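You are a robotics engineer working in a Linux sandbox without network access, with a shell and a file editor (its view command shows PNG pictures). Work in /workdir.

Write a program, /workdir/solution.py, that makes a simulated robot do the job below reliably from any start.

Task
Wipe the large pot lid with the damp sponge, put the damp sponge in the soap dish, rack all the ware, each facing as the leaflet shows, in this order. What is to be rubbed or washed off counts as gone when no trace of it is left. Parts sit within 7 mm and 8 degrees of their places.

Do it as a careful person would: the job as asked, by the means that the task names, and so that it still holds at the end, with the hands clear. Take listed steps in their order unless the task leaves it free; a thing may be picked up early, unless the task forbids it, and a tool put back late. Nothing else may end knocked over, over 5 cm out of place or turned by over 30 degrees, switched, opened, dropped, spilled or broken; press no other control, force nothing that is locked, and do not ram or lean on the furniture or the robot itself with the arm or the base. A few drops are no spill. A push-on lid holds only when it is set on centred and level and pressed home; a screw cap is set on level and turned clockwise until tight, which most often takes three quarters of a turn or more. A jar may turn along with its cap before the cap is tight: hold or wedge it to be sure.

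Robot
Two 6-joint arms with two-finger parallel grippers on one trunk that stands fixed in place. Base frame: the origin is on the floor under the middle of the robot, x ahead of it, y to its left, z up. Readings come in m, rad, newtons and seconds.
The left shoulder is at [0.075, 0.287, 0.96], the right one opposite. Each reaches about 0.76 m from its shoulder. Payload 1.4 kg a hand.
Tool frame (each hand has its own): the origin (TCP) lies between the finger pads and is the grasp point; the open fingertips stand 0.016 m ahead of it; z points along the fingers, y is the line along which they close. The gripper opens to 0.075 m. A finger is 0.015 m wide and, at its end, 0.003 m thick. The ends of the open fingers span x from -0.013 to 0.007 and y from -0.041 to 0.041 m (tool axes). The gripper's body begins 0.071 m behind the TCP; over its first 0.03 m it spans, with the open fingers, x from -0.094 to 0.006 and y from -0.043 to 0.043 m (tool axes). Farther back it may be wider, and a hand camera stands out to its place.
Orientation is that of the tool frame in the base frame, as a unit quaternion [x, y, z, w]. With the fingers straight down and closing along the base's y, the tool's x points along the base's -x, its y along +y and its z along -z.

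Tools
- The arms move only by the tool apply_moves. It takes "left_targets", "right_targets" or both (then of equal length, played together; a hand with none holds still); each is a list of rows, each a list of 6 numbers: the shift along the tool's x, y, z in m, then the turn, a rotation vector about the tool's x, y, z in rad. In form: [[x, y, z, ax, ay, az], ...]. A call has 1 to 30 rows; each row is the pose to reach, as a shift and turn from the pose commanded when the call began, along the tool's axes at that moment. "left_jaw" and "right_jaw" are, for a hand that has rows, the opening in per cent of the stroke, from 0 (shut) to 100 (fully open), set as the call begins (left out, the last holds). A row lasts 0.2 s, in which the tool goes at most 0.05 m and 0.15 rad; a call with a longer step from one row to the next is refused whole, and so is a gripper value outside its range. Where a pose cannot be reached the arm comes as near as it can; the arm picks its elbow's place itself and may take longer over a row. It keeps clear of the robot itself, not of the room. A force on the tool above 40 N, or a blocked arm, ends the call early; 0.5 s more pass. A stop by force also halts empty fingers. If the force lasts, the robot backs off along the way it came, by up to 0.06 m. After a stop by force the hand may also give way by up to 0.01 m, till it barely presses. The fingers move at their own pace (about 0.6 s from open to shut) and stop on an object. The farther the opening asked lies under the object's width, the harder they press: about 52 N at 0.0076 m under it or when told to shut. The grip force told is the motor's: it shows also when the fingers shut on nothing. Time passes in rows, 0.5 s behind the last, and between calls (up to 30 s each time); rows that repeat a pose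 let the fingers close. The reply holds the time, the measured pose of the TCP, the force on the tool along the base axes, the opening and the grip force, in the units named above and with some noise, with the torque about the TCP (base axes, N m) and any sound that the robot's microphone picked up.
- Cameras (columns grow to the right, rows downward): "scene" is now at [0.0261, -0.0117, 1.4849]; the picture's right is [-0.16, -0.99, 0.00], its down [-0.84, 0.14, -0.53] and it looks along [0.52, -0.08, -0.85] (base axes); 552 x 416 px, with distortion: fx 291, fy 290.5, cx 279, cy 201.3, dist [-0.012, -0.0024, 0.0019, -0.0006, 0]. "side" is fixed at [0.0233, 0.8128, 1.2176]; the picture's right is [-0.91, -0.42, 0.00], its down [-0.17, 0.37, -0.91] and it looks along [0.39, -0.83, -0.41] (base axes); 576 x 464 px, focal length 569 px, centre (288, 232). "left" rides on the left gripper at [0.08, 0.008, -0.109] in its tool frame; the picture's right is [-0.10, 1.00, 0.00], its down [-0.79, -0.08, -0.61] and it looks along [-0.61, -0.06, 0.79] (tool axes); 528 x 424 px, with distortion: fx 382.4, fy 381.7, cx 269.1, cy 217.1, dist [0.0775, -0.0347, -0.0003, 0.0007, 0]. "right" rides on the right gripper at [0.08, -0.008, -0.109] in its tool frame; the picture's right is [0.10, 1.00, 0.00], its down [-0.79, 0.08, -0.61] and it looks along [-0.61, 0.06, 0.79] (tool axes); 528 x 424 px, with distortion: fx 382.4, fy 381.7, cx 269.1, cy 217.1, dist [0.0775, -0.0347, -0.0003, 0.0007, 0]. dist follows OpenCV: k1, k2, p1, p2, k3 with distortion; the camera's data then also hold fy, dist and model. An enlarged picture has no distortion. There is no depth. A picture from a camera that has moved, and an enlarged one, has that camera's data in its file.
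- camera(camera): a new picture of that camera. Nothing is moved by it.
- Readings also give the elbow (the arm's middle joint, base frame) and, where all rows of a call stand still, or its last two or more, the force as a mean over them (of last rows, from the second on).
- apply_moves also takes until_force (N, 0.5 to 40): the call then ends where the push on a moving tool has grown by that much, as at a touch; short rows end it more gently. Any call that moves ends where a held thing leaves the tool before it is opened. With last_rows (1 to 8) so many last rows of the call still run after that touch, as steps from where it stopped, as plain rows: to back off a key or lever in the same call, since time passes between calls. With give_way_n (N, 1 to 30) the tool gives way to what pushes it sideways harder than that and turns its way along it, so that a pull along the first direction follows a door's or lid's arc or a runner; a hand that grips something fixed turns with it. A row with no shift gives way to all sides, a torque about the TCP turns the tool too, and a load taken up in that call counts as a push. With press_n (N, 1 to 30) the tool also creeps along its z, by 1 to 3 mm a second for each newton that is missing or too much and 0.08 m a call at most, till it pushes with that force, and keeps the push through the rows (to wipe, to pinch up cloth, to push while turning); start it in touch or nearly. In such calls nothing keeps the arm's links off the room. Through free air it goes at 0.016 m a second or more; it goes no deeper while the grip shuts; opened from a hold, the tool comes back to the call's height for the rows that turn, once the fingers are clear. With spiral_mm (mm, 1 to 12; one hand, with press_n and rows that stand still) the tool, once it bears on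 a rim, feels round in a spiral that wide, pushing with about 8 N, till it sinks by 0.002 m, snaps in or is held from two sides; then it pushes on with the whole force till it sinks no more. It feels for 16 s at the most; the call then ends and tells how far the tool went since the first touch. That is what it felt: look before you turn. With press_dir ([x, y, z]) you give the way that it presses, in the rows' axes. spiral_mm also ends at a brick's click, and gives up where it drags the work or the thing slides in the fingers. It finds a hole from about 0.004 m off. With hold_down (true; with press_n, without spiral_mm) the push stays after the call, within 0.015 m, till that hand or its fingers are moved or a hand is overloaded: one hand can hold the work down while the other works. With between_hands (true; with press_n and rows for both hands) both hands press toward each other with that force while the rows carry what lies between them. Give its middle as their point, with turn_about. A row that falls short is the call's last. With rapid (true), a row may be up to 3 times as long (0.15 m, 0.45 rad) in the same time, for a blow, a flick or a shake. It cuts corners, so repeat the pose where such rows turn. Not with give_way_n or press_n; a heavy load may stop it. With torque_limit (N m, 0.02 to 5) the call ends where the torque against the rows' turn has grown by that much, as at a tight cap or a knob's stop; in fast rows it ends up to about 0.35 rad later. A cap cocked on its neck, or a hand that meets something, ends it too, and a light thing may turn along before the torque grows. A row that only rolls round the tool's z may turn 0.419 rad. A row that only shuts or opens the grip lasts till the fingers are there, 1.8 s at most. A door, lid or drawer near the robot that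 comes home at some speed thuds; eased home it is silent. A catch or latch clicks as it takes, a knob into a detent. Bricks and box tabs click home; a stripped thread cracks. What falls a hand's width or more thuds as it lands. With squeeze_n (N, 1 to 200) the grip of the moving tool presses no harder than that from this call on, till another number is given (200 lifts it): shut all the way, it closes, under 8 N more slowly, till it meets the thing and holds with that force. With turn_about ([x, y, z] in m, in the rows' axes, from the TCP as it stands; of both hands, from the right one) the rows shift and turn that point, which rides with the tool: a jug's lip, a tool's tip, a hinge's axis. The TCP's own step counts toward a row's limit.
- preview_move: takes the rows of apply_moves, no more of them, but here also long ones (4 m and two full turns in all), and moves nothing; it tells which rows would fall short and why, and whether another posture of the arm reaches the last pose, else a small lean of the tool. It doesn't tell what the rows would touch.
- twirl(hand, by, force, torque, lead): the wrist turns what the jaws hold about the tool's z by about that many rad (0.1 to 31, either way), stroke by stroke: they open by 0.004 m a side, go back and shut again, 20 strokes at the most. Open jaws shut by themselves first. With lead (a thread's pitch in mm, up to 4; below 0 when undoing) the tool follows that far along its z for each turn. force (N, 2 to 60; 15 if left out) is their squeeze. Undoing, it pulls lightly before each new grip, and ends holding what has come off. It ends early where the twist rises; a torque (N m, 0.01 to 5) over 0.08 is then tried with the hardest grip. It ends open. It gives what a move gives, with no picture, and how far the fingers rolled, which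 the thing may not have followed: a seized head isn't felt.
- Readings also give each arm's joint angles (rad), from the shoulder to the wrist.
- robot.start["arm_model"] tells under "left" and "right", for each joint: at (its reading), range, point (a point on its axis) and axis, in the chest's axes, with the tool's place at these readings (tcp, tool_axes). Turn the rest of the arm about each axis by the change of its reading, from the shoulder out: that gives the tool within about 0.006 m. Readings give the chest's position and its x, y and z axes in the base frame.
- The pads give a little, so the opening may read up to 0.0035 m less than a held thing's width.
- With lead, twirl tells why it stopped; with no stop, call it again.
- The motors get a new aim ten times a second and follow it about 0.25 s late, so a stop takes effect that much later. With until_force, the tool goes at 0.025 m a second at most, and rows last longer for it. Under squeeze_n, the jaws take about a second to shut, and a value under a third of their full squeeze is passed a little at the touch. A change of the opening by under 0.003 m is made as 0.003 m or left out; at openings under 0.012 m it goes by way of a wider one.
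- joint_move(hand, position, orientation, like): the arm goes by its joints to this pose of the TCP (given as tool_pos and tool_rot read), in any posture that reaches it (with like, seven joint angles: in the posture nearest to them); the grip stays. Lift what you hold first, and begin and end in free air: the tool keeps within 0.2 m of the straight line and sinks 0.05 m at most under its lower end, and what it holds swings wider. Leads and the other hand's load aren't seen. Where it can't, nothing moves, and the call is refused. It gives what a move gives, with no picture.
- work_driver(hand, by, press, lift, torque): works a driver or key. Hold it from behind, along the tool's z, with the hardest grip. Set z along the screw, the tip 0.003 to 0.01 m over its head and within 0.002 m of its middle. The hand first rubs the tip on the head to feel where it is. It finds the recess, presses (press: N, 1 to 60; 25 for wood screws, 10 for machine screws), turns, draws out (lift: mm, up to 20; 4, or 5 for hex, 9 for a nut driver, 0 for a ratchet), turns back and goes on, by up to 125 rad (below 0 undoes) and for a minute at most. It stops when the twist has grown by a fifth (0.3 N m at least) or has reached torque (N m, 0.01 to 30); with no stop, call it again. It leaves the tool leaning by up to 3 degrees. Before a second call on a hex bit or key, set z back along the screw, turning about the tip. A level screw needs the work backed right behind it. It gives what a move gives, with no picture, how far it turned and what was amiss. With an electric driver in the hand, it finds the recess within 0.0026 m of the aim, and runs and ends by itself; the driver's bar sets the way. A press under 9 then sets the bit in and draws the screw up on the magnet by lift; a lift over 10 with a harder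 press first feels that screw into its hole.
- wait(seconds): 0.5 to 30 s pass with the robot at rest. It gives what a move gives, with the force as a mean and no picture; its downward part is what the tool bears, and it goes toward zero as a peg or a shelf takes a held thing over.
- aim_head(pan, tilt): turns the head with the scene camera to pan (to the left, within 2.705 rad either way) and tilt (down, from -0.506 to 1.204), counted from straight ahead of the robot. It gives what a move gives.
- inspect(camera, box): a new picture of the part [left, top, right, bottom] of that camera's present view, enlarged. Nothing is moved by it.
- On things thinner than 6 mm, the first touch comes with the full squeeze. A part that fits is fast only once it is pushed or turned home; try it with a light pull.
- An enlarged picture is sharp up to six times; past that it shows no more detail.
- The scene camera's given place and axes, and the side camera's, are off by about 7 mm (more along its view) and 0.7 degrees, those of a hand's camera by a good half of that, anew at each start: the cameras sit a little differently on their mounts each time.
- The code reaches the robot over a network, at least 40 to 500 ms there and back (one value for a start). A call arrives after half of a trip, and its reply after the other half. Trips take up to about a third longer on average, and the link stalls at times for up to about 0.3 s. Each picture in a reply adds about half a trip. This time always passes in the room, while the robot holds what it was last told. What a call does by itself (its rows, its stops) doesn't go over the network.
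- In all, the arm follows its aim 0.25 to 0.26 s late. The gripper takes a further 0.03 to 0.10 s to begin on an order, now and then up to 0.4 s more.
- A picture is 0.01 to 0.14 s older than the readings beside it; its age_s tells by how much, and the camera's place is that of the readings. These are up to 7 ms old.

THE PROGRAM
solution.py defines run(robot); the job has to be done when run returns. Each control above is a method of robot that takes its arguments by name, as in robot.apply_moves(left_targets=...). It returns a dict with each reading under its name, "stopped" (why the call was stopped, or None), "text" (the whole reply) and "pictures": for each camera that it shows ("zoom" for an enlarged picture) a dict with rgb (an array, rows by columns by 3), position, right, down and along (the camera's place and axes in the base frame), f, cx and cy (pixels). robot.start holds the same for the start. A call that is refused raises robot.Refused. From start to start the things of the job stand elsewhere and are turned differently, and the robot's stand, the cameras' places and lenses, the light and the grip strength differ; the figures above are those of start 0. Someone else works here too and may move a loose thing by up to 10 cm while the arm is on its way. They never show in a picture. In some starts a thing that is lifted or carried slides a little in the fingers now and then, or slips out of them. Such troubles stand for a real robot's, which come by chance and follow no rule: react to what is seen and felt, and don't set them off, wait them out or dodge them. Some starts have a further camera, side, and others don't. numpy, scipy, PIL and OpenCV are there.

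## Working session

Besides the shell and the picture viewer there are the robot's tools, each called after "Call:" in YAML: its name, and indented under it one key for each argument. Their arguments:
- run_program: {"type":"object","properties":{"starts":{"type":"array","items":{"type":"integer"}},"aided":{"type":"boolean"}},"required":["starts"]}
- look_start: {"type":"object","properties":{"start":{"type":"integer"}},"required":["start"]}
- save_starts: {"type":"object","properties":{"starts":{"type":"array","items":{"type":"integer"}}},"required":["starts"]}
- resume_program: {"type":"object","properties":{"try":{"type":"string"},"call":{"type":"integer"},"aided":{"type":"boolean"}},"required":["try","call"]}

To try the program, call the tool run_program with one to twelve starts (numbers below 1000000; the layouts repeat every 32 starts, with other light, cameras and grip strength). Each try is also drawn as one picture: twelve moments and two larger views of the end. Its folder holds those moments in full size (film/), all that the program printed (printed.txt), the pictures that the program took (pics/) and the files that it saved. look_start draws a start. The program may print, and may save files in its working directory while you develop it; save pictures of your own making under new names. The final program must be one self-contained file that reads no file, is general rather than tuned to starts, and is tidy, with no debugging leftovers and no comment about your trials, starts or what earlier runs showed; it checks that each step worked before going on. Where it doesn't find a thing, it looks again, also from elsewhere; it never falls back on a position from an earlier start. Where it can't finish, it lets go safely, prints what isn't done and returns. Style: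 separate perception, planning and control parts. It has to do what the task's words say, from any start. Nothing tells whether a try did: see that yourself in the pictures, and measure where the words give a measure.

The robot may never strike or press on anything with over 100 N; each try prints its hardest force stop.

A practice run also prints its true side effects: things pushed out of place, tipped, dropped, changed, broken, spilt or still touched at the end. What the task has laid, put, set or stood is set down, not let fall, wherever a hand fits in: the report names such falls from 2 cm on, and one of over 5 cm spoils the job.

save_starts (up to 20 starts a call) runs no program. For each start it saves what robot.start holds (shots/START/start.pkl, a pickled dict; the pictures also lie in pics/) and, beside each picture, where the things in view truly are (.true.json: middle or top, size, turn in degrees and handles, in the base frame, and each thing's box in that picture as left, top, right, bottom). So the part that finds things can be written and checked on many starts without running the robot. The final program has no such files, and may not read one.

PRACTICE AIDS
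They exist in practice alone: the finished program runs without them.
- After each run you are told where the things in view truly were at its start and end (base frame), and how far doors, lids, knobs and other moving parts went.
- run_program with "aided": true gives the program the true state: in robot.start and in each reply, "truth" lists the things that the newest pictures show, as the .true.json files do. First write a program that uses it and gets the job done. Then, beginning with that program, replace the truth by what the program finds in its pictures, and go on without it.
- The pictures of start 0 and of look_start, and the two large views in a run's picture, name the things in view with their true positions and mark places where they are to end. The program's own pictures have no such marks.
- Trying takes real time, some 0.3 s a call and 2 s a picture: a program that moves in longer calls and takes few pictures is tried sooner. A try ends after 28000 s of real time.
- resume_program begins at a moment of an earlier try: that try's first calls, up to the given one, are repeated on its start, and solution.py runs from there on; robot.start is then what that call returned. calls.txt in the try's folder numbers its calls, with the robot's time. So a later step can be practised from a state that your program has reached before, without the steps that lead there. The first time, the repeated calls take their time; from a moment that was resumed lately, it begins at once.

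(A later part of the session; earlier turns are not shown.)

```bash
cd /workdir && cat src/20_camera.py src/30_things.py
```

```text
# ======================================================================================
# Perception: pictures and edge fitting
# ======================================================================================

def lens_matrix(focal, centre):
    return np.array([[focal[0], 0.0, centre[0]], [0.0, focal[1], centre[1]], [0.0, 0.0, 1.0]])


class View:
    """An undistorted picture, with the pose of its camera (x right, y down, z ahead)."""

    def __init__(self, picture):
        self.focal = np.array([picture["f"], picture.get("fy", picture["f"])], float)
        self.centre = np.array([picture["cx"], picture["cy"]], float) - 0.5
        self.rgb = np.ascontiguousarray(picture["rgb"])
        self.height, self.width = self.rgb.shape[:2]
        seen = np.full((self.height, self.width), 255, np.uint8)
        if "dist" in picture:
            lens = lens_matrix(self.focal, self.centre)
            self.rgb, seen = (cv2.undistort(im, lens, np.array(picture["dist"], float)) for im in (self.rgb, seen))
        self.hidden = cv2.dilate((seen < 255).astype(np.uint8), np.ones((7, 7), np.uint8))
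        axes = Rotation.from_matrix(np.array([picture["right"], picture["down"], picture["along"]]).T)
        self.told = pose(axes.as_matrix(), picture["position"])
        self.at = self.told
        self.smooth = cv2.GaussianBlur(self.rgb.astype(np.float32), (0, 0), 0.7)

    def project(self, points, at=None):
        """Pixels and depths of points, seen from the camera pose `at`."""
        at = self.at if at is None else at
        local = (np.asarray(points) - at[:3, 3]) @ at[:3, :3]
        return local[..., :2] / np.maximum(local[..., 2:], 1e-3) * self.focal + self.centre, local[..., 2]

    def on_level(self, pixels, z):
        """Where the rays of these pixels meet the level z."""
        flat = (np.asarray(pixels, float) - self.centre) / self.focal
        rays = np.concatenate([flat, np.ones_like(flat[..., :1])], -1) @ self.at[:3, :3].T
        return self.at[:3, 3] + rays * (z - self.at[2, 3]) / rays[..., 2:]

    def mask(self, parts, at=None):
        """The pixels that convex parts cover."""
        out = np.zeros((self.height, self.width), np.uint8)
        for part in parts:
            pixels, depth = self.project(part, at)
            if (depth > 0.02).sum() > 2:
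                hull = cv2.convexHull(np.clip(pixels[depth > 0.02], -2e4, 2e4).astype(np.float32))
                cv2.fillConvexPoly(out, np.round(hull * 16).astype(np.int32), 1, cv2.LINE_8, 4)
        return out

    def hide(self, parts, at=None, margin=4):
        self.hidden |= cv2.dilate(self.mask(parts, at), np.ones((2 * margin + 1,) * 2, np.uint8))

    def inside(self, pixels, border=6):
        return ((pixels > border) & (pixels < [self.width - 1 - border, self.height - 1 - border])).all(-1)

    @staticmethod
    def sample(image, pixels):
        pixels = np.atleast_2d(pixels).astype(np.float32)
        grid = pixels if pixels.ndim == 3 else pixels[None]
        values = cv2.remap(image, grid[..., 0], grid[..., 1], cv2.INTER_LINEAR, borderMode=cv2.BORDER_REPLICATE)
        return values if pixels.ndim == 3 else values[0]

    @cached_property
    def grain(self):
        """The direction of the edge at each pixel, as (cos, sin) of twice its angle; short where it is faint."""
        tone = np.log(self.smooth + 15)
        dx, dy = cv2.Sobel(tone, -1, 1, 0, scale=0.125), cv2.Sobel(tone, -1, 0, 1, scale=0.125)
        xx, xy, yy = (dx * dx).sum(2), (dx * dy).sum(2), (dy * dy).sum(2)
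        grain = np.dstack([xx - yy, 2 * xy]) / (xx + yy + 0.02 ** 2)[..., None]
        return cv2.GaussianBlur(grain, (0, 0), 1.0) * (self.hidden == 0)[..., None]

    def looked_up(self, mask, pixels):
        index = np.clip(np.round(pixels).astype(int), 0, [self.width - 1, self.height - 1])
        return mask[index[..., 1], index[..., 0]] > 0


def zoom_boxes(view, points, zoom):
    """Boxes, each enlarged `zoom` times, that together cover the outline of these points."""
    size = np.array([view.width, view.height])
    span = (size / zoom).astype(int)
    pixels = np.clip(view.project(points)[0], 0, size)
    low, high = pixels.min(0), pixels.max(0)
    counts = np.ceil((high - low - 8) / (span - 8)).astype(int).clip(1)
    covered, boxes = view.mask([points]), []
    for cell in np.ndindex(*counts):
        middle = (low + high) / 2 + (cell - (counts - 1) / 2) * (span - 8)
        left, top = np.clip(middle - span / 2, 0, size - span).astype(int).tolist()
        box = [left, top, left + int(span[0]), top + int(span[1])]
        if covered[box[1]:box[3], box[0]:box[2]].mean() > 0.03:
            boxes.append(box)
    return boxes


def overhead_view(views, points, grain=0.001):
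    """Pictures from one place joined into one that looks straight down and shows these points."""
    place = views[0].at[:3, 3]
    focal = place[2] / grain
    flat = focal * (place[:2] - points[:, :2])[:, ::-1] / (place[2] - points[:, 2:])
    centre, size = -flat.min(0), np.ptp(flat, axis=0).astype(int)
    axes = np.array([-Y, -X, -Z])
    rgb, seen = np.zeros((size[1], size[0], 3), np.uint8), np.zeros((size[1], size[0]), np.uint8)
    for view in views:
        warp = lens_matrix((focal, focal), centre) @ axes @ view.at[:3, :3] @ np.linalg.inv(lens_matrix(view.focal, view.centre))
        here = cv2.warpPerspective(np.pad(np.ones_like(view.hidden)[2:-2, 2:-2], 2), warp, size.tolist(), flags=cv2.INTER_NEAREST) > 0
        rgb[here], seen[here] = cv2.warpPerspective(view.rgb, warp, size.tolist())[here], 1
    joined = View(dict(rgb=rgb, f=focal, cx=centre[0] + 0.5, cy=centre[1] + 0.5, position=place,
                       right=axes[0], down=axes[1], along=axes[2]))
    joined.hidden = cv2.dilate(1 - seen, np.ones((7, 7), np.uint8))
    return joined


def along_loops(view, loops, at, step):
    """Points every few pixels along closed lines, and the normals of their pixels."""
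    starts = np.vstack([np.zeros((0, 3))] + loops)
    ends = np.vstack([np.zeros((0, 3))] + [np.roll(loop, -1, axis=0) for loop in loops])
    along = view.project(ends, at)[0] - view.project(starts, at)[0]
    lengths = np.clip(norm(along), 1e-6, 900.0)
    way = np.arange(step / 2, lengths.sum(), step)
    edge = np.searchsorted(np.cumsum(lengths), way).clip(0, len(lengths) - 1)
    share = 1 - (np.cumsum(lengths)[edge] - way) / lengths[edge]
    points = starts[edge] + (ends - starts)[edge] * share[:, None]
    normals = along[edge, ::-1] * [1, -1] / np.maximum(norm(along[edge]), 1e-6)[:, None]
    pixels, depth = view.project(points, at)
    keep = view.inside(pixels) & (depth > 0.02)
    return points[keep], normals[keep]


def outline(view, parts, at, step=3.0):
    """Points on the joint outline of convex parts, and the outward normals of their pixels."""
    loops = []
    for part in parts:
        pixels, depth = view.project(part, at)
        if depth.min() > 0.02:
            loops.append(part[cv2.convexHull(pixels.astype(np.float32), returnPoints=False)[:, 0]])
    points, normals = along_loops(view, loops, at, step)
    pixels, covered = view.project(points, at)[0], view.mask(parts, at)
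    keep = ~view.looked_up(covered, pixels + 1.5 * normals) & ~view.looked_up(covered, pixels + 2.5 * normals)
    return points[keep], normals[keep]


def strongest_edges(view, image, pixels, normals, reach, least):
    """Offsets (pixels) along the normals to the nearest strong edge, and which were found.

    In a grey image only steps from bright to dark count; in a colour image any step does.
    """
    steps = np.arange(-reach - 1, reach + 1.01, 0.5)
    profiles = view.sample(image, pixels[:, None] + steps[:, None] * normals[:, None])
    slope = profiles[:, :-2] - profiles[:, 2:]
    slope, steps = norm(slope) if slope.ndim == 3 else slope, steps[1:-1]
    peak = np.zeros_like(slope)
    peak[:, 1:-1] = slope[:, 1:-1] * ((slope[:, 1:-1] >= slope[:, :-2]) & (slope[:, 1:-1] > slope[:, 2:]))
    k = np.clip((np.sqrt(np.maximum(peak, 0)) * np.exp(-0.5 * (steps / reach) ** 2)).argmax(1), 1, len(steps) - 2)
    rows = np.arange(len(k))
    a, b, c = slope[rows, k - 1], slope[rows, k], slope[rows, k + 1]
    return steps[k] + 0.5 * np.clip(0.5 * (a - c) / np.minimum(a - 2 * b + c, -1e-6), -1, 1), peak[rows, k] > least


def normal_slopes(view, points, normals, at):
    """How fast each pixel moves along its normal as its point moves (pixels per m)."""
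    local = (points - at[:3, 3]) @ at[:3, :3]
    flat = normals * view.focal
    return np.c_[flat, -(flat * local[:, :2]).sum(1) / local[:, 2]] / local[:, 2:] @ at[:3, :3].T


@dataclass
class Fit:
    """A fitted pose, its information matrix, and how many of the looked-for edge points agree."""
    at: np.ndarray
    information: np.ndarray
    share: float
    count: int


def fit_pose(view, edges, start, expected, spread, reaches, of_camera=False):
    """The pose of a model at which its edges fall on those of a picture; or that of the camera to the model.

    edges(view, at) gives the image to search, the model's edge points and their normals.
    spread tells how far the pose may well lie from `expected` (three shifts, three turns).
    """
    prior, fitted = np.diag(np.repeat(spread, 6 // len(spread)) ** -2.0), start

    def camera():
        return fitted if of_camera else inverse(fitted) @ view.at

    for reach in reaches:
        image, points, normals = edges(view, camera())
        sought = len(points)
        if sought < 20:
            return Fit(start, np.zeros((6, 6)), 0.0, 0)
        pixels = view.project(points, camera())[0]
        offsets, found = strongest_edges(view, image, pixels, normals, reach, 5.0)
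        points, normals, aims = points[found], normals[found], (pixels + offsets[:, None] * normals)[found]
        for _ in range(3):
            misses = ((aims - view.project(points, camera())[0]) * normals).sum(1)
            slopes = normal_slopes(view, points, normals, camera())
            if of_camera:
                rows = np.c_[-slopes, np.cross(slopes, points - fitted[:3, 3])]
            else:
                rows = np.c_[slopes @ fitted[:3, :3].T, np.cross(points, slopes) @ fitted[:3, :3].T]
            weights = 0.3 / (1 + (misses / (0.3 * reach)) ** 2)
            information = rows.T @ (rows * weights[:, None])
            step = np.linalg.solve(information + prior, rows.T @ (weights * misses) - prior @ gap(fitted, expected))
            fitted = nudged(fitted, step)
    agree = int((np.abs(misses) < 0.5 * reaches[-1]).sum())
    return Fit(fitted, information, agree / sought, agree)


def drainer_edges(view, at):
    points, normals = outline(view, DRAINER_WHITE, at)
    outside = view.project(points, at)[0] + 2.5 * normals
    keep = view.looked_up(view.mask(DRAINER_DARK, at), outside) & ~view.looked_up(view.hidden, outside)
    return view.smooth.min(2), points[keep], normals[keep]


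def drainer_guesses(view, at, reach, rolls, count):
    """Camera poses near `at` (drainer frame) from which the white parts best match the picture."""
    def band(image):
        return cv2.GaussianBlur(image, (0, 0), 1.2) - cv2.GaussianBlur(image, (0, 0), 7.0)

    image = band(np.log(view.smooth.min(2) + 20)) * (view.hidden == 0)
    image = cv2.copyMakeBorder(image, reach, reach, reach, reach, cv2.BORDER_CONSTANT, value=0)
    guesses = []
    for roll in rolls:
        rolled = at @ spin(Z, roll)
        scores = cv2.matchTemplate(image, band(view.mask(DRAINER_WHITE, rolled).astype(np.float32)), cv2.TM_CCORR)
        rows, columns = np.nonzero(scores == cv2.dilate(scores, np.ones((9, 9))))
        for i in np.argsort(-scores[rows, columns])[:3]:
            turn = 0.9 * np.array([rows[i] - reach, reach - columns[i], 0.0]) / view.focal[0]
            guesses.append((scores[rows[i], columns[i]], rolled @ pose(matrix(turn))))
    return [at for _, at in sorted(guesses, key=lambda g: -g[0])[:count]]


def sight_drainer(view, expected, search):
    """The pose of a hand's camera in the drainer's frame, or None; `search` also tries far from `expected`."""
    def best_from(starts):
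        fits = [fit_pose(view, drainer_edges, at, expected, (0.015, 0.06), (6, 4, 3, 2, 2), True) for at in starts]
        best = max(fits, key=lambda fit: fit.share)
        return best if best.share > 0.78 and best.count > 150 else None

    return best_from([expected] + (drainer_guesses(view, expected, 55, np.linspace(-0.1, 0.1, 7), 9) if search else []))


def sight_fingers(views, opening, expected):
    """The pose of a hand's camera in its tool frame, from the dark fingertips in several pictures."""
    darkness = 255 - np.max([view.smooth.max(2) for view in views], axis=0)

    def edges(view, at):
        points, normals = outline(view, fingertip_parts(opening), at, 2.0)
        keep = points[:, 2] > -0.0155
        return darkness, points[keep], normals[keep]

    starts = [nudged(expected, np.r_[step, 0, 0, 0]) for step in corners(*[(-0.004, 0.004)] * 3)]
    fits = [fit_pose(views[0], edges, at, expected, (0.005, 0.008), (12, 8, 5, 3, 2, 2), True) for at in starts]
    best = max(fits, key=lambda fit: fit.share)
    return best if best.share > 0.7 else None


def locate_drainer(view):
    """The drainer's pose in the base frame from a whole scene picture, or None."""
    cell, level, half = 0.004, 0.775, 65
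    xs, ys = np.arange(0.15, 1.1, cell), np.arange(-0.75, 0.75, cell)
    grid = np.stack(np.meshgrid(xs, ys, [level], indexing="ij"), -1)[:, :, 0]
    plan = view.sample(view.smooth, view.project(grid, view.told)[0])
    red, green, blue = plan.transpose(2, 0, 1)
    teal = (np.minimum(green, blue) - red > 0.2 * green + 4).astype(np.float32)
    dark = (plan.max(2) < 0.55 * np.percentile(red, 75)).astype(np.float32) * (1 - teal)
    u, v = np.meshgrid(*[np.arange(-half, half + 1) * cell] * 2, indexing="ij")
    matches = []
    for yaw in degrees(0, 356, 4):
        x, y = u * np.cos(yaw) + v * np.sin(yaw), v * np.cos(yaw) - u * np.sin(yaw)
        tray = (abs(x) < TRAY_X) & (abs(y) < TRAY_Y - 0.007)
        around = (abs(x) < TRAY_X + 0.02) & (abs(y) < TRAY_Y + 0.02) & ~tray
        seats = (abs(x) < 0.135) & (abs(y - SLOT_Y) < 0.07)
        scores = (cv2.matchTemplate(dark, (tray * np.where(y < 0.04, 1.0, 0.2) - around).astype(np.float32), cv2.TM_CCORR)
                  + cv2.matchTemplate(teal, 4 * seats.astype(np.float32), cv2.TM_CCORR))
        i, j = np.unravel_index(scores.argmax(), scores.shape)
        matches.append((scores[i, j], shift(xs[i + half], ys[j + half], level - 0.03) @ spin(Z, yaw)))
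    fits = []
    for _, guess in sorted(matches, key=lambda m: -m[0])[:4]:
        expected = inverse(guess) @ view.told
        fits += [fit_pose(view, drainer_edges, at, expected, (0.03, 0.02), (3, 3, 2, 2, 2), True)
                 for at in drainer_guesses(view, expected, 12, (-0.03, 0.0, 0.03), 2)]
    best = max(fits, key=lambda fit: fit.share)
    return view.told @ inverse(best.at) if best.share > 0.7 else None


# ======================================================================================
# Perception: the things
# ======================================================================================

def inner_edges(view, kind, at, step):
    """The edges that show within a thing's outline; on a plate those of its wall, where that faces the camera."""
    points, normals = along_loops(view, kind.lines, at, step)
    camera = at[:3, 3]
    if kind is PLATE:
        wall = Z - points * [1.0, 1.0, 0.0] * 1.05 / norm(points[:, :2])[:, None]
        seen = np.sign(camera[2] - FLANGE_Z) * ((camera - points) * wall).sum(1) > 0.15 * norm(camera - points)
    else:
        seen = camera[2] > points[:, 2]
    return points[seen], normals[seen]


def thing_edges(kind, step=3.0):
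    """The edge model of a kind of thing, for fit_pose."""
    def edges(view, at):
        found = [outline(view, kind.parts, at, step), inner_edges(view, kind, at, step)]
        if kind.tint == "black" and at[2, 3] > 0:
            found.append(outline(view, kind.parts[-1:], at, step / 2))
        if kind is PLATE and at[2, 3] > FLANGE_Z:
            found[0] = outline(view, kind.parts[:1], at, step)
        points, normals = (np.vstack(column) for column in zip(*found))
        keep = ~view.looked_up(view.hidden, view.project(points, at)[0])
        return view.smooth, points[keep], normals[keep]
    return edges


def edge_scores(view, kind, at, shifts):
    """How well a thing's edges match the picture (0 to 1) when its pose `at` is shifted by each of `shifts`."""
    _, points, normals = thing_edges(kind)(view, inverse(at) @ view.at)
    if len(points) < 20:
        return np.zeros(len(shifts))
    pick = np.linspace(0, len(points) - 1, 90).astype(int)
    (nx, ny), points = normals[pick].T, carried(at, points[pick])
    grain = np.vstack([view.sample(view.grain, view.project(points + shifts[k:k + 5000, None])[0])
                       for k in range(0, len(shifts), 5000)])
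    return (grain[..., 0] @ (nx * nx - ny * ny) + grain[..., 1] @ (2 * nx * ny)) / len(pick)


def tints(view):
    """Masks of the colours that things have, judged against the colour of the table."""
    tone = np.log(cv2.GaussianBlur(view.smooth, (0, 0), 1.5) + 5)
    warm = (tone[..., 0] - tone[..., 2] > 0.2) & (tone[..., 0] > np.percentile(tone[..., 0], 50))
    red, green, blue = (tone - np.median(tone[warm], axis=0)).transpose(2, 0, 1)
    masks = {"any": np.ones_like(warm), "black": np.maximum(red + 0.4, blue) < -0.6,
             "steel": (blue - red > 0.17) & (green - red < 0.35) & (green - red > -0.03),
             "green": (green - red > 0.4) & (green - blue > 0.0), "teal": (blue - red > 0.9) & (green - red > 0.55)}
    return masks | {"pink or green": masks["green"] | (red - green > 0.08) & (blue - green > 0.12)}


def sightings(view, kind, spots, tint=None):
    """The best matches (score, pose) of a kind of thing lying at one of these spots."""
    if tint is not None:
        pixels = view.project(spots + kind.height * Z)[0]
        spots = spots[view.looked_up(tint, pixels) & view.inside(pixels)]
    cells, cell_of = np.unique(np.floor(spots / 0.06), axis=0, return_inverse=True)
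    matches = []
    for cell in range(len(cells)):
        here = spots[cell_of == cell]
        for yaw in [0.0] if kind.round else degrees(-90, 84, 6):
            scores = edge_scores(view, kind, pose(None, here.mean(0)) @ spin(Z, yaw), here - here.mean(0))
            matches.append((scores.max(), pose(None, here[scores.argmax()]) @ spin(Z, yaw)))
    found = []
    for score, at in sorted(matches, key=lambda match: -match[0]):
        if score > 0.2 and len(found) < 2 * kind.count + 2 and all(norm(at[:3, 3] - old[:3, 3]) > 0.015 for _, old in found):
            at = fit_pose(view, thing_edges(kind), at, at, (0.01, 0.01, 1e-4, 1e-3, 1e-3, 0.1), (3, 2, 2)).at
            found.append((edge_scores(view, kind, at, np.zeros((1, 3)))[0], at))
    return found


def best_fit(view, kind, guesses, shifts, spread):
    """The pose of a thing that lies near one of the guesses, shifted by one of the shifts; or None."""
    scores = np.array([edge_scores(view, kind, at, shifts) for at in guesses]) - 2 * norm(shifts)
    guess, step = np.unravel_index(scores.argmax(), scores.shape)
    at = fit_pose(view, thing_edges(kind), pose(None, shifts[step]) @ guesses[guess], guesses[guess], spread, (4, 3, 2, 2)).at
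    score = edge_scores(view, kind, at, np.zeros((1, 3)))[0]
    TRACE("fit", view, kind, guesses[len(guesses) // 2], at, score)
    return at if score > 0.35 else None


def sight_lying(view, thing, reach):
    """A lying thing's pose from a close picture, if it is within `reach` of where it was; else None."""
    steps, rises = np.arange(-reach, reach + 1e-6, 0.001), np.arange(-0.008, 0.0081, 0.001 if thing.kind is PLATE else 0.004)
    guesses = thing.at @ spin(Z, np.zeros(1) if thing.kind.round else degrees(-12, 12, 3))
    return best_fit(view, thing.kind, guesses, corners(steps, steps, rises),
                    (0.02, 0.02, 0.004, 0.012, 0.012, 0.001 if thing.kind.round else 0.3))


def sight_held(view, kind, in_hand):
    """The pose of a held thing in the tool frame, from a view whose pose is given in that frame; or None."""
    steps = np.arange(-0.014, 0.0141, 0.001)
    return best_fit(view, kind, spin(Y, degrees(-14, 14, 2)) @ in_hand, corners(steps, (0.0,), steps),
                    (0.008, 0.001, 0.008, 0.01, 0.05, 0.01))


def is_seated(view, seat):
    """Whether a picture shows a thing in this seat."""
    steps, loose = np.arange(-0.008, 0.0081, 0.002), seat.kind is SPONGE
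    guesses = seat.at @ spin(Z, degrees(-12, 12, 4) if loose else np.zeros(1))
    at = best_fit(view, seat.kind, guesses, corners(steps, steps, (-0.002, 0.0, 0.002)), (0.004, 0.05))
    return (at is not None and norm(at[:3, 3] - seat.at[:3, 3]) < (0.016 if loose else 0.009)
            and angle_between(at[:3, 2], seat.at[:3, 2]) < np.radians(10))


def yellowness(view, lid, angles):
    """How much yellower the middle ring of the dome is than its borders, at these angles of the lid; NaN where unseen."""
    radii = np.array([[0.026, 0.028, 0.03], [0.045, 0.048, 0.051], [0.063, 0.065, 0.067]]).ravel()
    points = carried(lid.at @ spin(Z, angles), np.c_[radii, 0 * radii, DOME_TOP - radii ** 2 / (2 * DOME_RADIUS)])
    pixels = view.project(points)[0]
    colours = view.sample(view.smooth, pixels)
    seen = view.inside(pixels) & ~view.looked_up(view.hidden, pixels) & (colours.max(-1) < 245)
    tone = np.where(seen, np.log((colours[..., 0] + 10) / (colours[..., 2] + 10)), np.nan)
    return tone.reshape(-1, 3, 3).mean(2) @ [-0.5, 1.0, -0.5]


def find_stain(view, lid):
    """The angle of the stain's middle in the lid's frame, or None if no stain stands out."""
    angles = degrees(0, 357, 3)
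    stained = np.nan_to_num(yellowness(view, lid, angles)) > 0.08
    if stained.sum() < 15:
        return None
    middle = np.angle(np.exp(1j * angles[stained]).sum())
    offsets = np.angle(np.exp(1j * (angles[stained] - middle)))
    return middle + np.percentile(offsets[np.abs(offsets) < 1.9], (4, 96)).mean()


def is_clean(view, lid):
    """Whether no trace of yellow shows on the arc about the lid's x."""
    tones = yellowness(view, lid, degrees(-54, 54, 2))
    tones = tones[np.isfinite(tones)]
    TRACE("clean", view, tones)
    return len(tones) > 12 and np.median(tones) < 0.015


def find_things(view, drainer, wanted):
    """The things that lie on the table around the drainer; `wanted` tells how many of each kind at most."""
    spots = drainer[:3, 3] + corners(np.arange(-0.36, 0.2, 0.0025), np.arange(-0.66, 0.66, 0.0025), (0.0,))
    spots = spots[DRAINER_SOLIDS[0].moved(drainer).distance(spots) > 0.02]
    colours = tints(view)
    matches = [(score, Thing(kind, at)) for kind in wanted if wanted[kind]
               for score, at in sightings(view, kind, spots, colours[kind.tint])]
    things, covered = [], np.zeros_like(view.hidden)
    for score, thing in sorted(matches, key=lambda match: -match[0]):
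        mask = view.mask(thing.parts)
        if (score > 0.3 and sum(old.kind is thing.kind for old in things) < wanted[thing.kind]
                and (not thing.kind.round or (mask & covered).sum() < 0.45 * mask.sum())):
            things.append(thing)
            covered |= mask
    return things


def table_front(view, drainer):
    """The x of the table's front edge, from a whole scene picture."""
    xs = drainer[0, 3] - np.arange(0.16, 0.48, 0.002)
    grid = np.stack(np.meshgrid(xs, drainer[1, 3] + np.arange(-0.5, 0.5, 0.01), [0.0], indexing="ij"), -1)[:, :, 0]
    red = np.percentile(view.sample(view.smooth, view.project(grid)[0])[..., 0], 70, axis=1)
    return xs[np.argmax(np.append(red[:-1], 0.0) < 0.7 * np.median(red[:50]))] + 0.01
```

```bash
cd /workdir && cat src/40_kinematics.py src/50_planning.py src/60_grasps.py
```

```text
# ======================================================================================
# Kinematics and calibration
# ======================================================================================

UPPER_ARM, FOREARM, ELBOW_BEND = 0.264, np.hypot(0.245, 0.06), np.arctan2(0.06, 0.245)
SHOULDER_OUT, WRIST_LINK, WRIST_TO_TOOL = 0.02, 0.074, np.array([0.0441, 0.0, 0.1663])
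JOINTS = [0, 1, 3, 4, 5, 6]  # the readings hold one more joint, which never moves
LIMITS = np.array([[-1.9, 1.9], [-1.0, 2.05], [0.035, 2.9], [-1.535, 1.535], [0.035, 3.1], [-2.059, 2.059]])
SIDE = {"left": -1.0, "right": 1.0}
TOOL_AT_ZERO = pose(np.array([[0.0, 0.0, 1.0], [0.0, 1.0, 0.0], [-1.0, 0.0, 0.0]]))


def arm_root(hand):
    """The point of the first joint's axis at shoulder height, in the base frame."""
    return np.array([0.06, -0.3 * SIDE[hand], 0.96])


def arm_frames(hand, q):
    """Shoulder and elbow points, and the frames of the wrist link and the tool, in the base frame."""
    side = SIDE[hand]
    plane = pose(None, arm_root(hand)) @ spin(Z, side * q[..., 0]) @ shift(SHOULDER_OUT, 0.0, 0.0)
    elbow = plane @ spin(Y, q[..., 1]) @ shift(0.0, 0.0, UPPER_ARM)
    wrist = elbow @ spin(Y, q[..., 2] - np.pi / 2) @ shift(0.245, 0.0, 0.06) @ spin(Y, q[..., 3])
    tool = (wrist @ shift(WRIST_LINK, 0.0, 0.0) @ spin(Z, side * (np.pi / 2 - q[..., 4])) @ spin(X, side * q[..., 5])
            @ TOOL_AT_ZERO @ pose(None, WRIST_TO_TOOL))
    return plane[..., :3, 3], elbow[..., :3, 3], wrist, tool


def forward(hand, q):
    return arm_frames(hand, np.asarray(q, float))[3]


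def backward(hand, T):
    """Joint angles (elbow up) for tool poses in the base frame, and the reach to spare (m)."""
    side, x, z = SIDE[hand], T[..., :3, 0], T[..., :3, 2]
    wrist = T[..., :3, 3] - T[..., :3, :3] @ WRIST_TO_TOOL - arm_root(hand)
    yaw = np.arctan2(wrist[..., 1], wrist[..., 0])
    c, s = np.cos(yaw), np.sin(yaw)
    aside = np.arcsin(np.clip(z[..., 1] * c - z[..., 0] * s, -1, 1))
    pitch = np.arctan2(-z[..., 2], z[..., 0] * c + z[..., 1] * s)
    out = np.hypot(wrist[..., 0], wrist[..., 1]) - SHOULDER_OUT - WRIST_LINK * np.cos(pitch)
    up = wrist[..., 2] + WRIST_LINK * np.sin(pitch)
    span = np.hypot(out, up)
    bend = np.arccos(np.clip((span ** 2 - UPPER_ARM ** 2 - FOREARM ** 2) / (2 * UPPER_ARM * FOREARM), -1, 1))
    shoulder = np.arctan2(out, up) - np.arctan2(FOREARM * np.sin(bend), UPPER_ARM + FOREARM * np.cos(bend))
    nod = (pitch - shoulder - bend - ELBOW_BEND + 1.5 * np.pi) % (2 * np.pi) - np.pi
    unrolled = -np.stack([np.sin(pitch) * c, np.sin(pitch) * s, np.cos(pitch)], -1)
    roll = np.arctan2((np.cross(unrolled, x) * z).sum(-1), (unrolled * x).sum(-1))
    q = np.stack([side * yaw, shoulder, bend + ELBOW_BEND, nod, np.pi / 2 - side * aside, side * roll], -1)
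    return q, UPPER_ARM + FOREARM - span


def gravity_loads(q):
    """Rough torques of the arm's own weight on its joints (N m)."""
    pitch = q[..., 1] + q[..., 2] + q[..., 3] - np.pi / 2
    wrist = (0.78 + 0.54 * np.sin(q[..., 4])) * np.cos(pitch)
    elbow = wrist + 17.7 * FOREARM * np.sin(q[..., 1] + q[..., 2] - ELBOW_BEND)
    none = np.zeros_like(pitch)
    return np.stack([none, elbow + 29.4 * UPPER_ARM * np.sin(q[..., 1]), elbow, wrist,
                     0.54 * np.cos(q[..., 4]) * np.sin(pitch), none], -1)


class Calibration:
    """Where an arm truly is for given joint readings, learnt from what its camera sights.

    Unknowns: the pose of the arm's foot, joint offsets, joint sag and the camera's mount.
    """

    SPREAD = np.r_[[0.01] * 3, [0.02] * 3, [0.03] * 6, 1e-6, 0.001, 0.002, 0.006, 0.02, 1e-6, [0.005] * 3, [0.008] * 3]
    USUAL = np.r_[np.zeros(12), 0.0, 0.0005, 0.001, 0.006, 0.02, 0.0, np.zeros(6)]
    PLAY = np.diag([0.0008] * 3 + [0.003] * 3) ** 2

    def __init__(self, hand, base, mount):
        self.hand, self.base, self.nominal_mount = hand, base, mount
        self.values = self.USUAL.copy()
        self.sightings, self.mount_fit = [], None

    def foot(self, values=None):
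        """The transform from the base frame to the world, as this arm stands in it."""
        values = self.values if values is None else values
        root = pose(None, arm_root(self.hand))
        return self.base @ nudged(root, values[:6]) @ inverse(root)

    def mount(self, values=None):
        return nudged(self.nominal_mount, (self.values if values is None else values)[18:])

    def true_joints(self, q, values=None):
        values = self.values if values is None else values
        return q + values[6:12] + values[12:18] * gravity_loads(q)

    def tool(self, q, values=None):
        """The tool's pose in the world for joint readings."""
        return self.foot(values) @ forward(self.hand, self.true_joints(np.asarray(q, float), values))

    def joints(self, T):
        """Joint readings for tool poses in the world, and the reach to spare (m)."""
        true, spare = backward(self.hand, inverse(self.foot()) @ T)
        q = 2 * true - self.true_joints(true)
        return q + true - self.true_joints(q), spare

    def add(self, q, fit, drainer):
        """Learn from the camera's pose as fitted in the drainer's frame."""
        turn = np.kron(np.eye(2), drainer[:3, :3])
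        covariance = turn @ np.linalg.inv(fit.information + np.eye(6)) @ turn.T + self.PLAY
        self.sightings.append((q, drainer @ fit.at, np.linalg.cholesky(np.linalg.inv(covariance)).T))
        self.solve()

    def residuals(self, values):
        """Weighted misses: six for each sighting, then those of the mount and of the usual values."""
        out = []
        if self.sightings:
            q, seen, weights = (np.array(column) for column in zip(*self.sightings))
            out.append((weights @ gap(self.tool(q, values) @ self.mount(values), seen)[..., None]).ravel())
        if self.mount_fit:
            covariance = np.linalg.inv(self.mount_fit.information + np.eye(6)) + np.diag([0.0003] * 3 + [0.001] * 3) ** 2
            out.append(np.linalg.cholesky(np.linalg.inv(covariance)).T @ gap(self.mount(values), self.mount_fit.at))
        return np.concatenate(out + [(values - self.USUAL) / self.SPREAD])

    def solve(self):
        """Least squares in which sightings that disagree with the rest count less."""
        count = 6 * len(self.sightings)
        for round_ in range(4):
            now = self.residuals(self.values)
            slopes = np.array([self.residuals(self.values + step) - now for step in np.diag(self.SPREAD * 1e-3)]).T * 1e3
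            trust = np.ones(len(now))
            if round_:
                trust[:count] = np.repeat(1 / np.maximum(norm(now[:count].reshape(-1, 6)) / 4, 1), 6)
            self.values = self.values - np.linalg.lstsq(slopes * trust[:, None], now * trust, rcond=None)[0] * self.SPREAD
# ======================================================================================
# Planning: clearance, reach and routes
# ======================================================================================

LINK_RADIUS, FAR = 0.036, 0.05


def clearance(points, solids):
    """The least distance of each set of points (..., n, 3) from the solids, up to FAR."""
    sets = points.reshape((-1,) + points.shape[-2:])
    low, high, least = sets.min(1), sets.max(1), np.full(len(sets), FAR + LINK_RADIUS)
    for solid in solids:
        hull = solid.hull()
        near = norm(np.maximum(np.maximum(hull.min(0) - high, low - hull.max(0)), 0.0)) < least
        if near.any():
            least[near] = np.minimum(least[near], solid.distance(sets[near]).min(1))
    return least.reshape(points.shape[:-2])


def off_segment(points, a, b):
    """The least distance of each set of points from its segment."""
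    a, along = a[..., None, :], (b - a)[..., None, :]
    share = np.clip(((points - a) * along).sum(-1) / (along ** 2).sum(-1), 0.0, 1.0)
    return norm(points - a - share[..., None] * along).min(-1)


def link(a, b):
    axis = np.cross(Z, b - a)
    return Solid(pose(matrix(axis / max(norm(axis), 1e-9) * angle_between(Z, b - a)), (a + b) / 2),
                 (LINK_RADIUS, norm(b - a) / 2 + LINK_RADIUS))


def robot_solids(base):
    """The robot's deck, the feet of its arms and its mast."""
    solids = [block((-0.4, 0.16), (-0.46, 0.46), (0.0, 0.865)), drum(0.05, 0.8, 1.6)]
    return [s.moved(base) for s in solids + [drum(0.055, 0.8, 1.0, arm_root(hand)[:2]) for hand in HANDS]]


def arm_solids(calibration, q, opening):
    shoulder, elbow, wrist, tool = arm_frames(calibration.hand, calibration.true_joints(q))
    solids = [link(shoulder, elbow), link(elbow, wrist[:3, 3]), link(wrist[:3, 3], tool[:3, 3] - tool[:3, :3] @ WRIST_TO_TOOL)]
    hand = [block((-0.096, 0.006), (-0.043, 0.043), (-0.09, -0.058)), block((-0.096, -0.013), (-0.032, 0.032), (-0.2, -0.09)),
            block((-0.013, 0.105), (-0.022, 0.022), (-0.14, -0.104))]
    for (front, _, _), (back, x, thickness) in zip(FINGER_SECTIONS[::2], FINGER_SECTIONS[2::2]):
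        hand.append(block((x, 0.007), (-opening / 2 - thickness, opening / 2 + thickness), (back, front)))
    return [s.moved(calibration.foot()) for s in solids + [s.moved(tool) for s in hand]]


class Planner:
    """Reach, clearance and routes for one arm among given solids."""

    def __init__(self, calibration, solids):
        self.calibration, self.solids = calibration, solids
        self.random = np.random.default_rng(0)

    def ease(self, T):
        """How far tool poses lie within the arm's limits (rad; below zero is out of reach)."""
        q, spare = self.calibration.joints(T)
        bend = np.sign(spare) * np.sqrt(15.0 * np.abs(spare)) - 0.2
        wrist = np.pi / 2 - 0.12 - np.abs(q[..., 4] - np.pi / 2)
        return np.minimum(np.minimum(q - LIMITS[:, 0], LIMITS[:, 1] - q).min(-1) - 0.02, np.minimum(bend, wrist))

    def room_at(self, q, body):
        """The clearance of the arm and of `body` (points in the tool frame) at joint readings."""
        shoulder, elbow, wrist, tool = arm_frames(self.calibration.hand, self.calibration.true_joints(q))
        foot, wrist, points = self.calibration.foot(), wrist[..., :3, 3], carried(tool, body)
        knuckle = tool[..., :3, 3] - tool[..., :3, :3] @ WRIST_TO_TOOL
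        spine = np.stack([wrist + share * (elbow - wrist) for share in (0.0, 0.15, 0.3, 0.5)]
                         + [knuckle, (wrist + knuckle) / 2], -2)
        front = points[..., body[:, 2] > -0.15, :]
        own = np.minimum(off_segment(front, shoulder, elbow) - 0.06, off_segment(front, elbow, wrist) - 0.04)
        return np.minimum.reduce([clearance(carried(foot, points), self.solids), np.where(own < 0, own, FAR),
                                  clearance(carried(foot, spine), self.solids) - LINK_RADIUS])

    def room(self, T, body):
        return self.room_at(self.calibration.joints(T)[0], body)

    def route(self, start, goal, body):
        """Corner points in joint space of a short way that keeps its distance."""
        ends = np.array([start, goal])
        margins = np.minimum(self.room_at(ends, body), 0.03)
        tools = self.calibration.tool(ends)
        lifted = [[q for q, T in zip(self.calibration.joints(raised)[0], raised) if self.ease(T) > 0] + [end]
                  for end, tool in zip(ends, tools)
                  for raised in [np.array([shift(0.0, 0.0, up) @ tool @ shift(0.0, 0.0, -back)
                                           for up in (0.03, 0.07, 0.12) for back in (0.0, 0.05)])]]
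        for count, spread in ((1, 0.0), (40, 0.25), (80, 0.45), (160, 0.7), (300, 0.9)):
            first, last = (np.array(qs)[self.random.integers(len(qs), size=count)] if spread else end[None]
                           for qs, end in zip(lifted, ends))
            middle = (first + last) / 2 + spread * self.random.normal(size=(count, 6)) * [0.5, 0.7, 0.7, 1, 1, 1]
            middle = np.clip(middle, [-1.8, -0.6, 0.5, -1.5, 0.2, -2.0], LIMITS[:, 1] - [0.1, 0.1, 0.3, 0.04, 0.17, 0.05])
            ways = np.stack(np.broadcast_arrays(start, first, middle if spread else (first + last) / 2, last, goal), 1)
            for way in ways[np.argsort(norm(np.diff(ways, axis=1)).sum(1))]:
                qs = np.vstack([start, subdivided(self.calibration.hand, way, 0.02, 0.08)])
                moved = np.r_[0.0, np.cumsum(norm(np.diff(self.calibration.tool(qs)[:, :3, 3], axis=0)))]
                needed = np.minimum(np.minimum(margins[0] + 0.15 * moved, margins[1] + 0.15 * (moved[-1] - moved)), 0.03) - 0.004
                if all((self.room_at(qs[part], body) > needed[part]).all() for part in (np.s_[::4], np.s_[:])):
                    return way
        raise Trouble("no clear way for the arm")


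def subdivided(hand, way, length, angle):
    """Joint readings along a way (its start left out) in steps of at most this length and angle."""
    out = []
    for a, b in zip(way, way[1:]):
        probe = forward(hand, np.linspace(a, b, 9))
        steps = gap(probe[1:], probe[:-1]) * 8
        count = max(norm(steps[:, :3]).max() / length, norm(steps[:, 3:]).max() / angle, np.abs(b - a).max() / angle)
        out += list(np.linspace(a, b, int(np.ceil(count)) + 1)[1:])
    return np.array(out or [way[-1]])


def looking_pose(planner, drainer, visited):
    """A tool pose with a good view of the drainer, in a posture unlike those visited."""
    n, draw = 4000, planner.random.uniform
    tools = tool_pose(np.zeros(3), draw(-1.6, 1.6, n), draw(-0.5, 0.9, n), draw(-1.9, 1.9, n))
    cameras = tools @ planner.calibration.mount()
    sight = cameras[:, :3, 2] - 0.25 * cameras[:, :3, 1]
    aims = carried(drainer, np.c_[draw(-0.06, 0.03, n), draw(-0.06, 0.1, n), np.full(n, 0.04)])
    tools[:, :3, 3] = aims - sight * draw(0.2, 0.36, (n, 1)) - cameras[:, :3, 3]
    tools = tools[(sight[:, 2] < -0.5) & (planner.ease(tools) > 0.05)]
    tools = tools[planner.room(tools, hand_points(STROKE)) > (0.045 if len(visited) < 2 else 0.035)]
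    if not len(tools):
        raise Trouble("there is no place from which to look at the drainer")
    q = planner.calibration.joints(tools)[0]
    if not visited:
        return tools[np.argmax((tools @ planner.calibration.mount())[:, 2, 3] - 0.05 * np.abs(q[:, 5]))]
    return tools[norm((q[:, None] - visited) * [3, 2, 1.5, 1, 1, 0.6]).min(1).argmax()]


# ======================================================================================
# Planning: grasps and the ways into the seats
# ======================================================================================

LOOK_BACK, NEAR_BACK, LOOK_HEIGHT, LIFT = 0.11, 0.04, 0.105, 0.06


@dataclass
class Handling:
    """How a kind of thing is taken; grasps and holds are tool poses in the thing's frame."""
    grasps: np.ndarray  # as the fingers shut
    holds: np.ndarray  # once the thing hangs in them
    costs: np.ndarray
    jaw: float  # the opening on the way in
    widths: tuple  # the openings that tell that it is held
    release: float  # the opening that lets it go
    squeeze: float


def from_above(height, leans, best, *rest):
    """Grasps that pinch a thing's axis at this height, with the hand leaning by these degrees."""
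    grasps = tool_pose(height * Z, 0.0, np.radians(leans)) @ shift(0.0, 0.0, -0.006)
    return Handling(grasps, grasps, np.abs(np.array(leans) - best) / 90, *rest)


def by_flange():
    """A plate is pinched by its flange from the side; as it is lifted it lines up with the fingers."""
    tips, rolls = shift(0.0, 0.0, -FINGER_TIP), np.tile([-np.pi / 2, np.pi / 2], 3)
    slopes = np.repeat(np.radians([30, 36, 42]), 2)
    return Handling(tool_pose((-0.061, 0.0, PLATE_HEIGHT), 0.0, np.pi / 2 - slopes, rolls) @ tips,
                    tool_pose((-0.0625, 0.0, FLANGE_Z), 0.0, np.pi / 2, rolls) @ tips,
                    3 * (slopes - slopes[0]), 0.016, (0.0008, 0.009), 0.012, 50.0)


LEANS = range(-20, 61, 10)
BY_KNOB = from_above(0.031, (-39, -35, -30, -25, 0, 20, 35, 45, 52, 58), -35, 0.06, (0.024, 0.034), 0.046, 50.0)
HANDLING = {SPONGE: from_above(0.02, range(-20, 41, 10), 0, STROKE, (0.015, 0.06), 0.064, 10.0),
            LARGE_LID: BY_KNOB, SMALL_LID: BY_KNOB, PLATE: by_flange(),
            TUMBLER: from_above(0.062, LEANS, 15, STROKE, (0.043, 0.056), 0.061, 35.0),
            BOWL: from_above(0.018, LEANS, 15, STROKE, (0.052, 0.064), 0.066, 35.0),
            CADDY: from_above(0.074, LEANS, 15, STROKE, (0.047, 0.059), 0.065, 25.0)}


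def spins_of(kind):
    """The turns about its own axis that leave a thing as it is."""
    return spin(Z, degrees(0, 355, 7.5 if kind.round else 180))


def ways_to_take(grasps):
    """For each grasp the tool poses from which to look, halfway, near, at the thing, and lifted."""
    back = grasps @ shift(0.0, 0.0, -LOOK_BACK)
    lowest = carried(back, hand_points(0.03))[..., 2].min(-1)
    look, near = shift(0.0, 0.0, np.maximum(LOOK_HEIGHT - lowest, 0.0)) @ back, grasps @ shift(0.0, 0.0, -NEAR_BACK)
    return np.stack([look, (look + near) / 2, near, grasps, shift(0.0, 0.0, LIFT) @ grasps], -3)


def ways_to_stand(seat, holds):
    """Tool poses (hovering, lined up, seated, withdrawn) that stand a held thing on a seat, and their costs.

    Where the reach is short, the cutlery cup goes into its ring tipped toward the robot, and rights itself.
    """
    if seat.kind is PLATE:
        pinch = holds @ shift(0.0, 0.0, FINGER_TIP)
        holds = nudged(pinch, np.c_[np.zeros((len(holds), 3)), np.cross(Z, pinch[:, :3, 2]) * np.radians(30)]) @ shift(0.0, 0.0, -FINGER_TIP)
    tips = degrees(0, 12 if seat.kind is CADDY and seat.racked else 0, 6)
    outward = (holds[:, :3, 2] - holds[:, :3, 0]) * [1, 1, 0]
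    tipped = pose(matrix(np.cross(outward / norm(outward)[:, None], Z)[:, None] * tips[:, None]),
                  np.outer(seat.kind.radius * np.sin(tips), Z))
    seated, above = seat.at @ tipped @ holds[:, None], seat.ridge - seat.at[2, 3]
    ways = [shift(0.0, 0.0, above + 0.04) @ seated, shift(0.0, 0.0, above + 0.015) @ seated, seated, seated @ shift(0.0, 0.0, -0.06)]
    return np.stack(ways, 2), 6 * tips


def ways_to_slot(seat, holds):
    """The same for a lid or plate: its rim dips between the wires, it is put upright, and it goes down.

    Where the reach is short, it leans in the slot; a plate also turns in the fingers, so the hand may lean more.
    """
    flange = seat.at @ shift(0.0, 0.0, FLANGE_Z if seat.kind is PLATE else 0.0)
    middle, rear = flange[:3, 3], flange[:3, 2] * (1 if seat.kind is PLATE else -1)
    leans = degrees(0, 30, 5) if seat.kind is PLATE else degrees(0, 9, 3)
    play, axis = np.minimum(leans, 0.06 if seat.kind is PLATE else np.inf), np.cross(rear, Z)
    foot, pinch = pose(None, middle - seat.kind.radius * Z), shift(0.0, 0.0, 0.012)
    leaning = foot @ spin(axis, play) @ inverse(foot) @ seat.at @ holds[:, None] @ pinch
    seated = nudged(leaning, np.outer(leans - play, np.r_[0, 0, 0, axis])) @ inverse(pinch)
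    rim = carried(seated @ inverse(holds[:, None]) @ inverse(seat.at) @ flange, circle(seat.kind.radius, 0.0, 96))
    tip = np.take_along_axis(rim, rim[..., 2].argmin(-1)[..., None, None], -2)[..., 0, :]
    across = (middle - tip) @ rear - 0.006
    dipped = pose(None, across[..., None] * rear + (WIRE_Z - 0.009 - tip[..., 2:]) * Z) @ seated
    ways = [shift(0.0, 0.0, 0.055) @ dipped, shift(0.0, 0.0, 0.025) @ dipped, dipped,
            shift(0.0, 0.0, WIRE_Z - 0.011 - foot[2, 3]) @ seated, seated, seated @ shift(0.0, 0.0, -0.05)]
    return np.stack(ways, 2), 2.5 * leans


def merits(planner, ways, opening):
    """How good each way is, from 0 to 3, by reach and clearance; minus infinity where it cannot be gone."""
    ease = planner.ease(ways).min(-1)
    room = np.full(ease.shape, -1.0)
    room[ease > 0] = planner.room(ways[ease > 0], hand_points(opening)).min(-1)
    return np.where(room > 0.002, np.minimum(ease / 0.3, 1.0) + 2 * np.minimum(room / 0.018, 1.0), -np.inf)


def ways_to_seat(planner, seat, holds):
    """For each hold, the merit and the tool poses of the best way to bring the thing to its seat."""
    if seat.any_way_round:
        scores, ways = ways_to_seat(planner, replace(seat, any_way_round=False), spins_of(seat.kind) @ holds[0])
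        return np.full(len(holds), scores.max()), [ways[scores.argmax()]] * len(holds)
    ways, costs = (ways_to_slot if seat.ridge == WIRE_Z else ways_to_stand)(seat, holds)
    scores = merits(planner, ways, HANDLING[seat.kind].release) - costs
    return scores.max(1), ways[np.arange(len(holds)), scores.argmax(1)]
```

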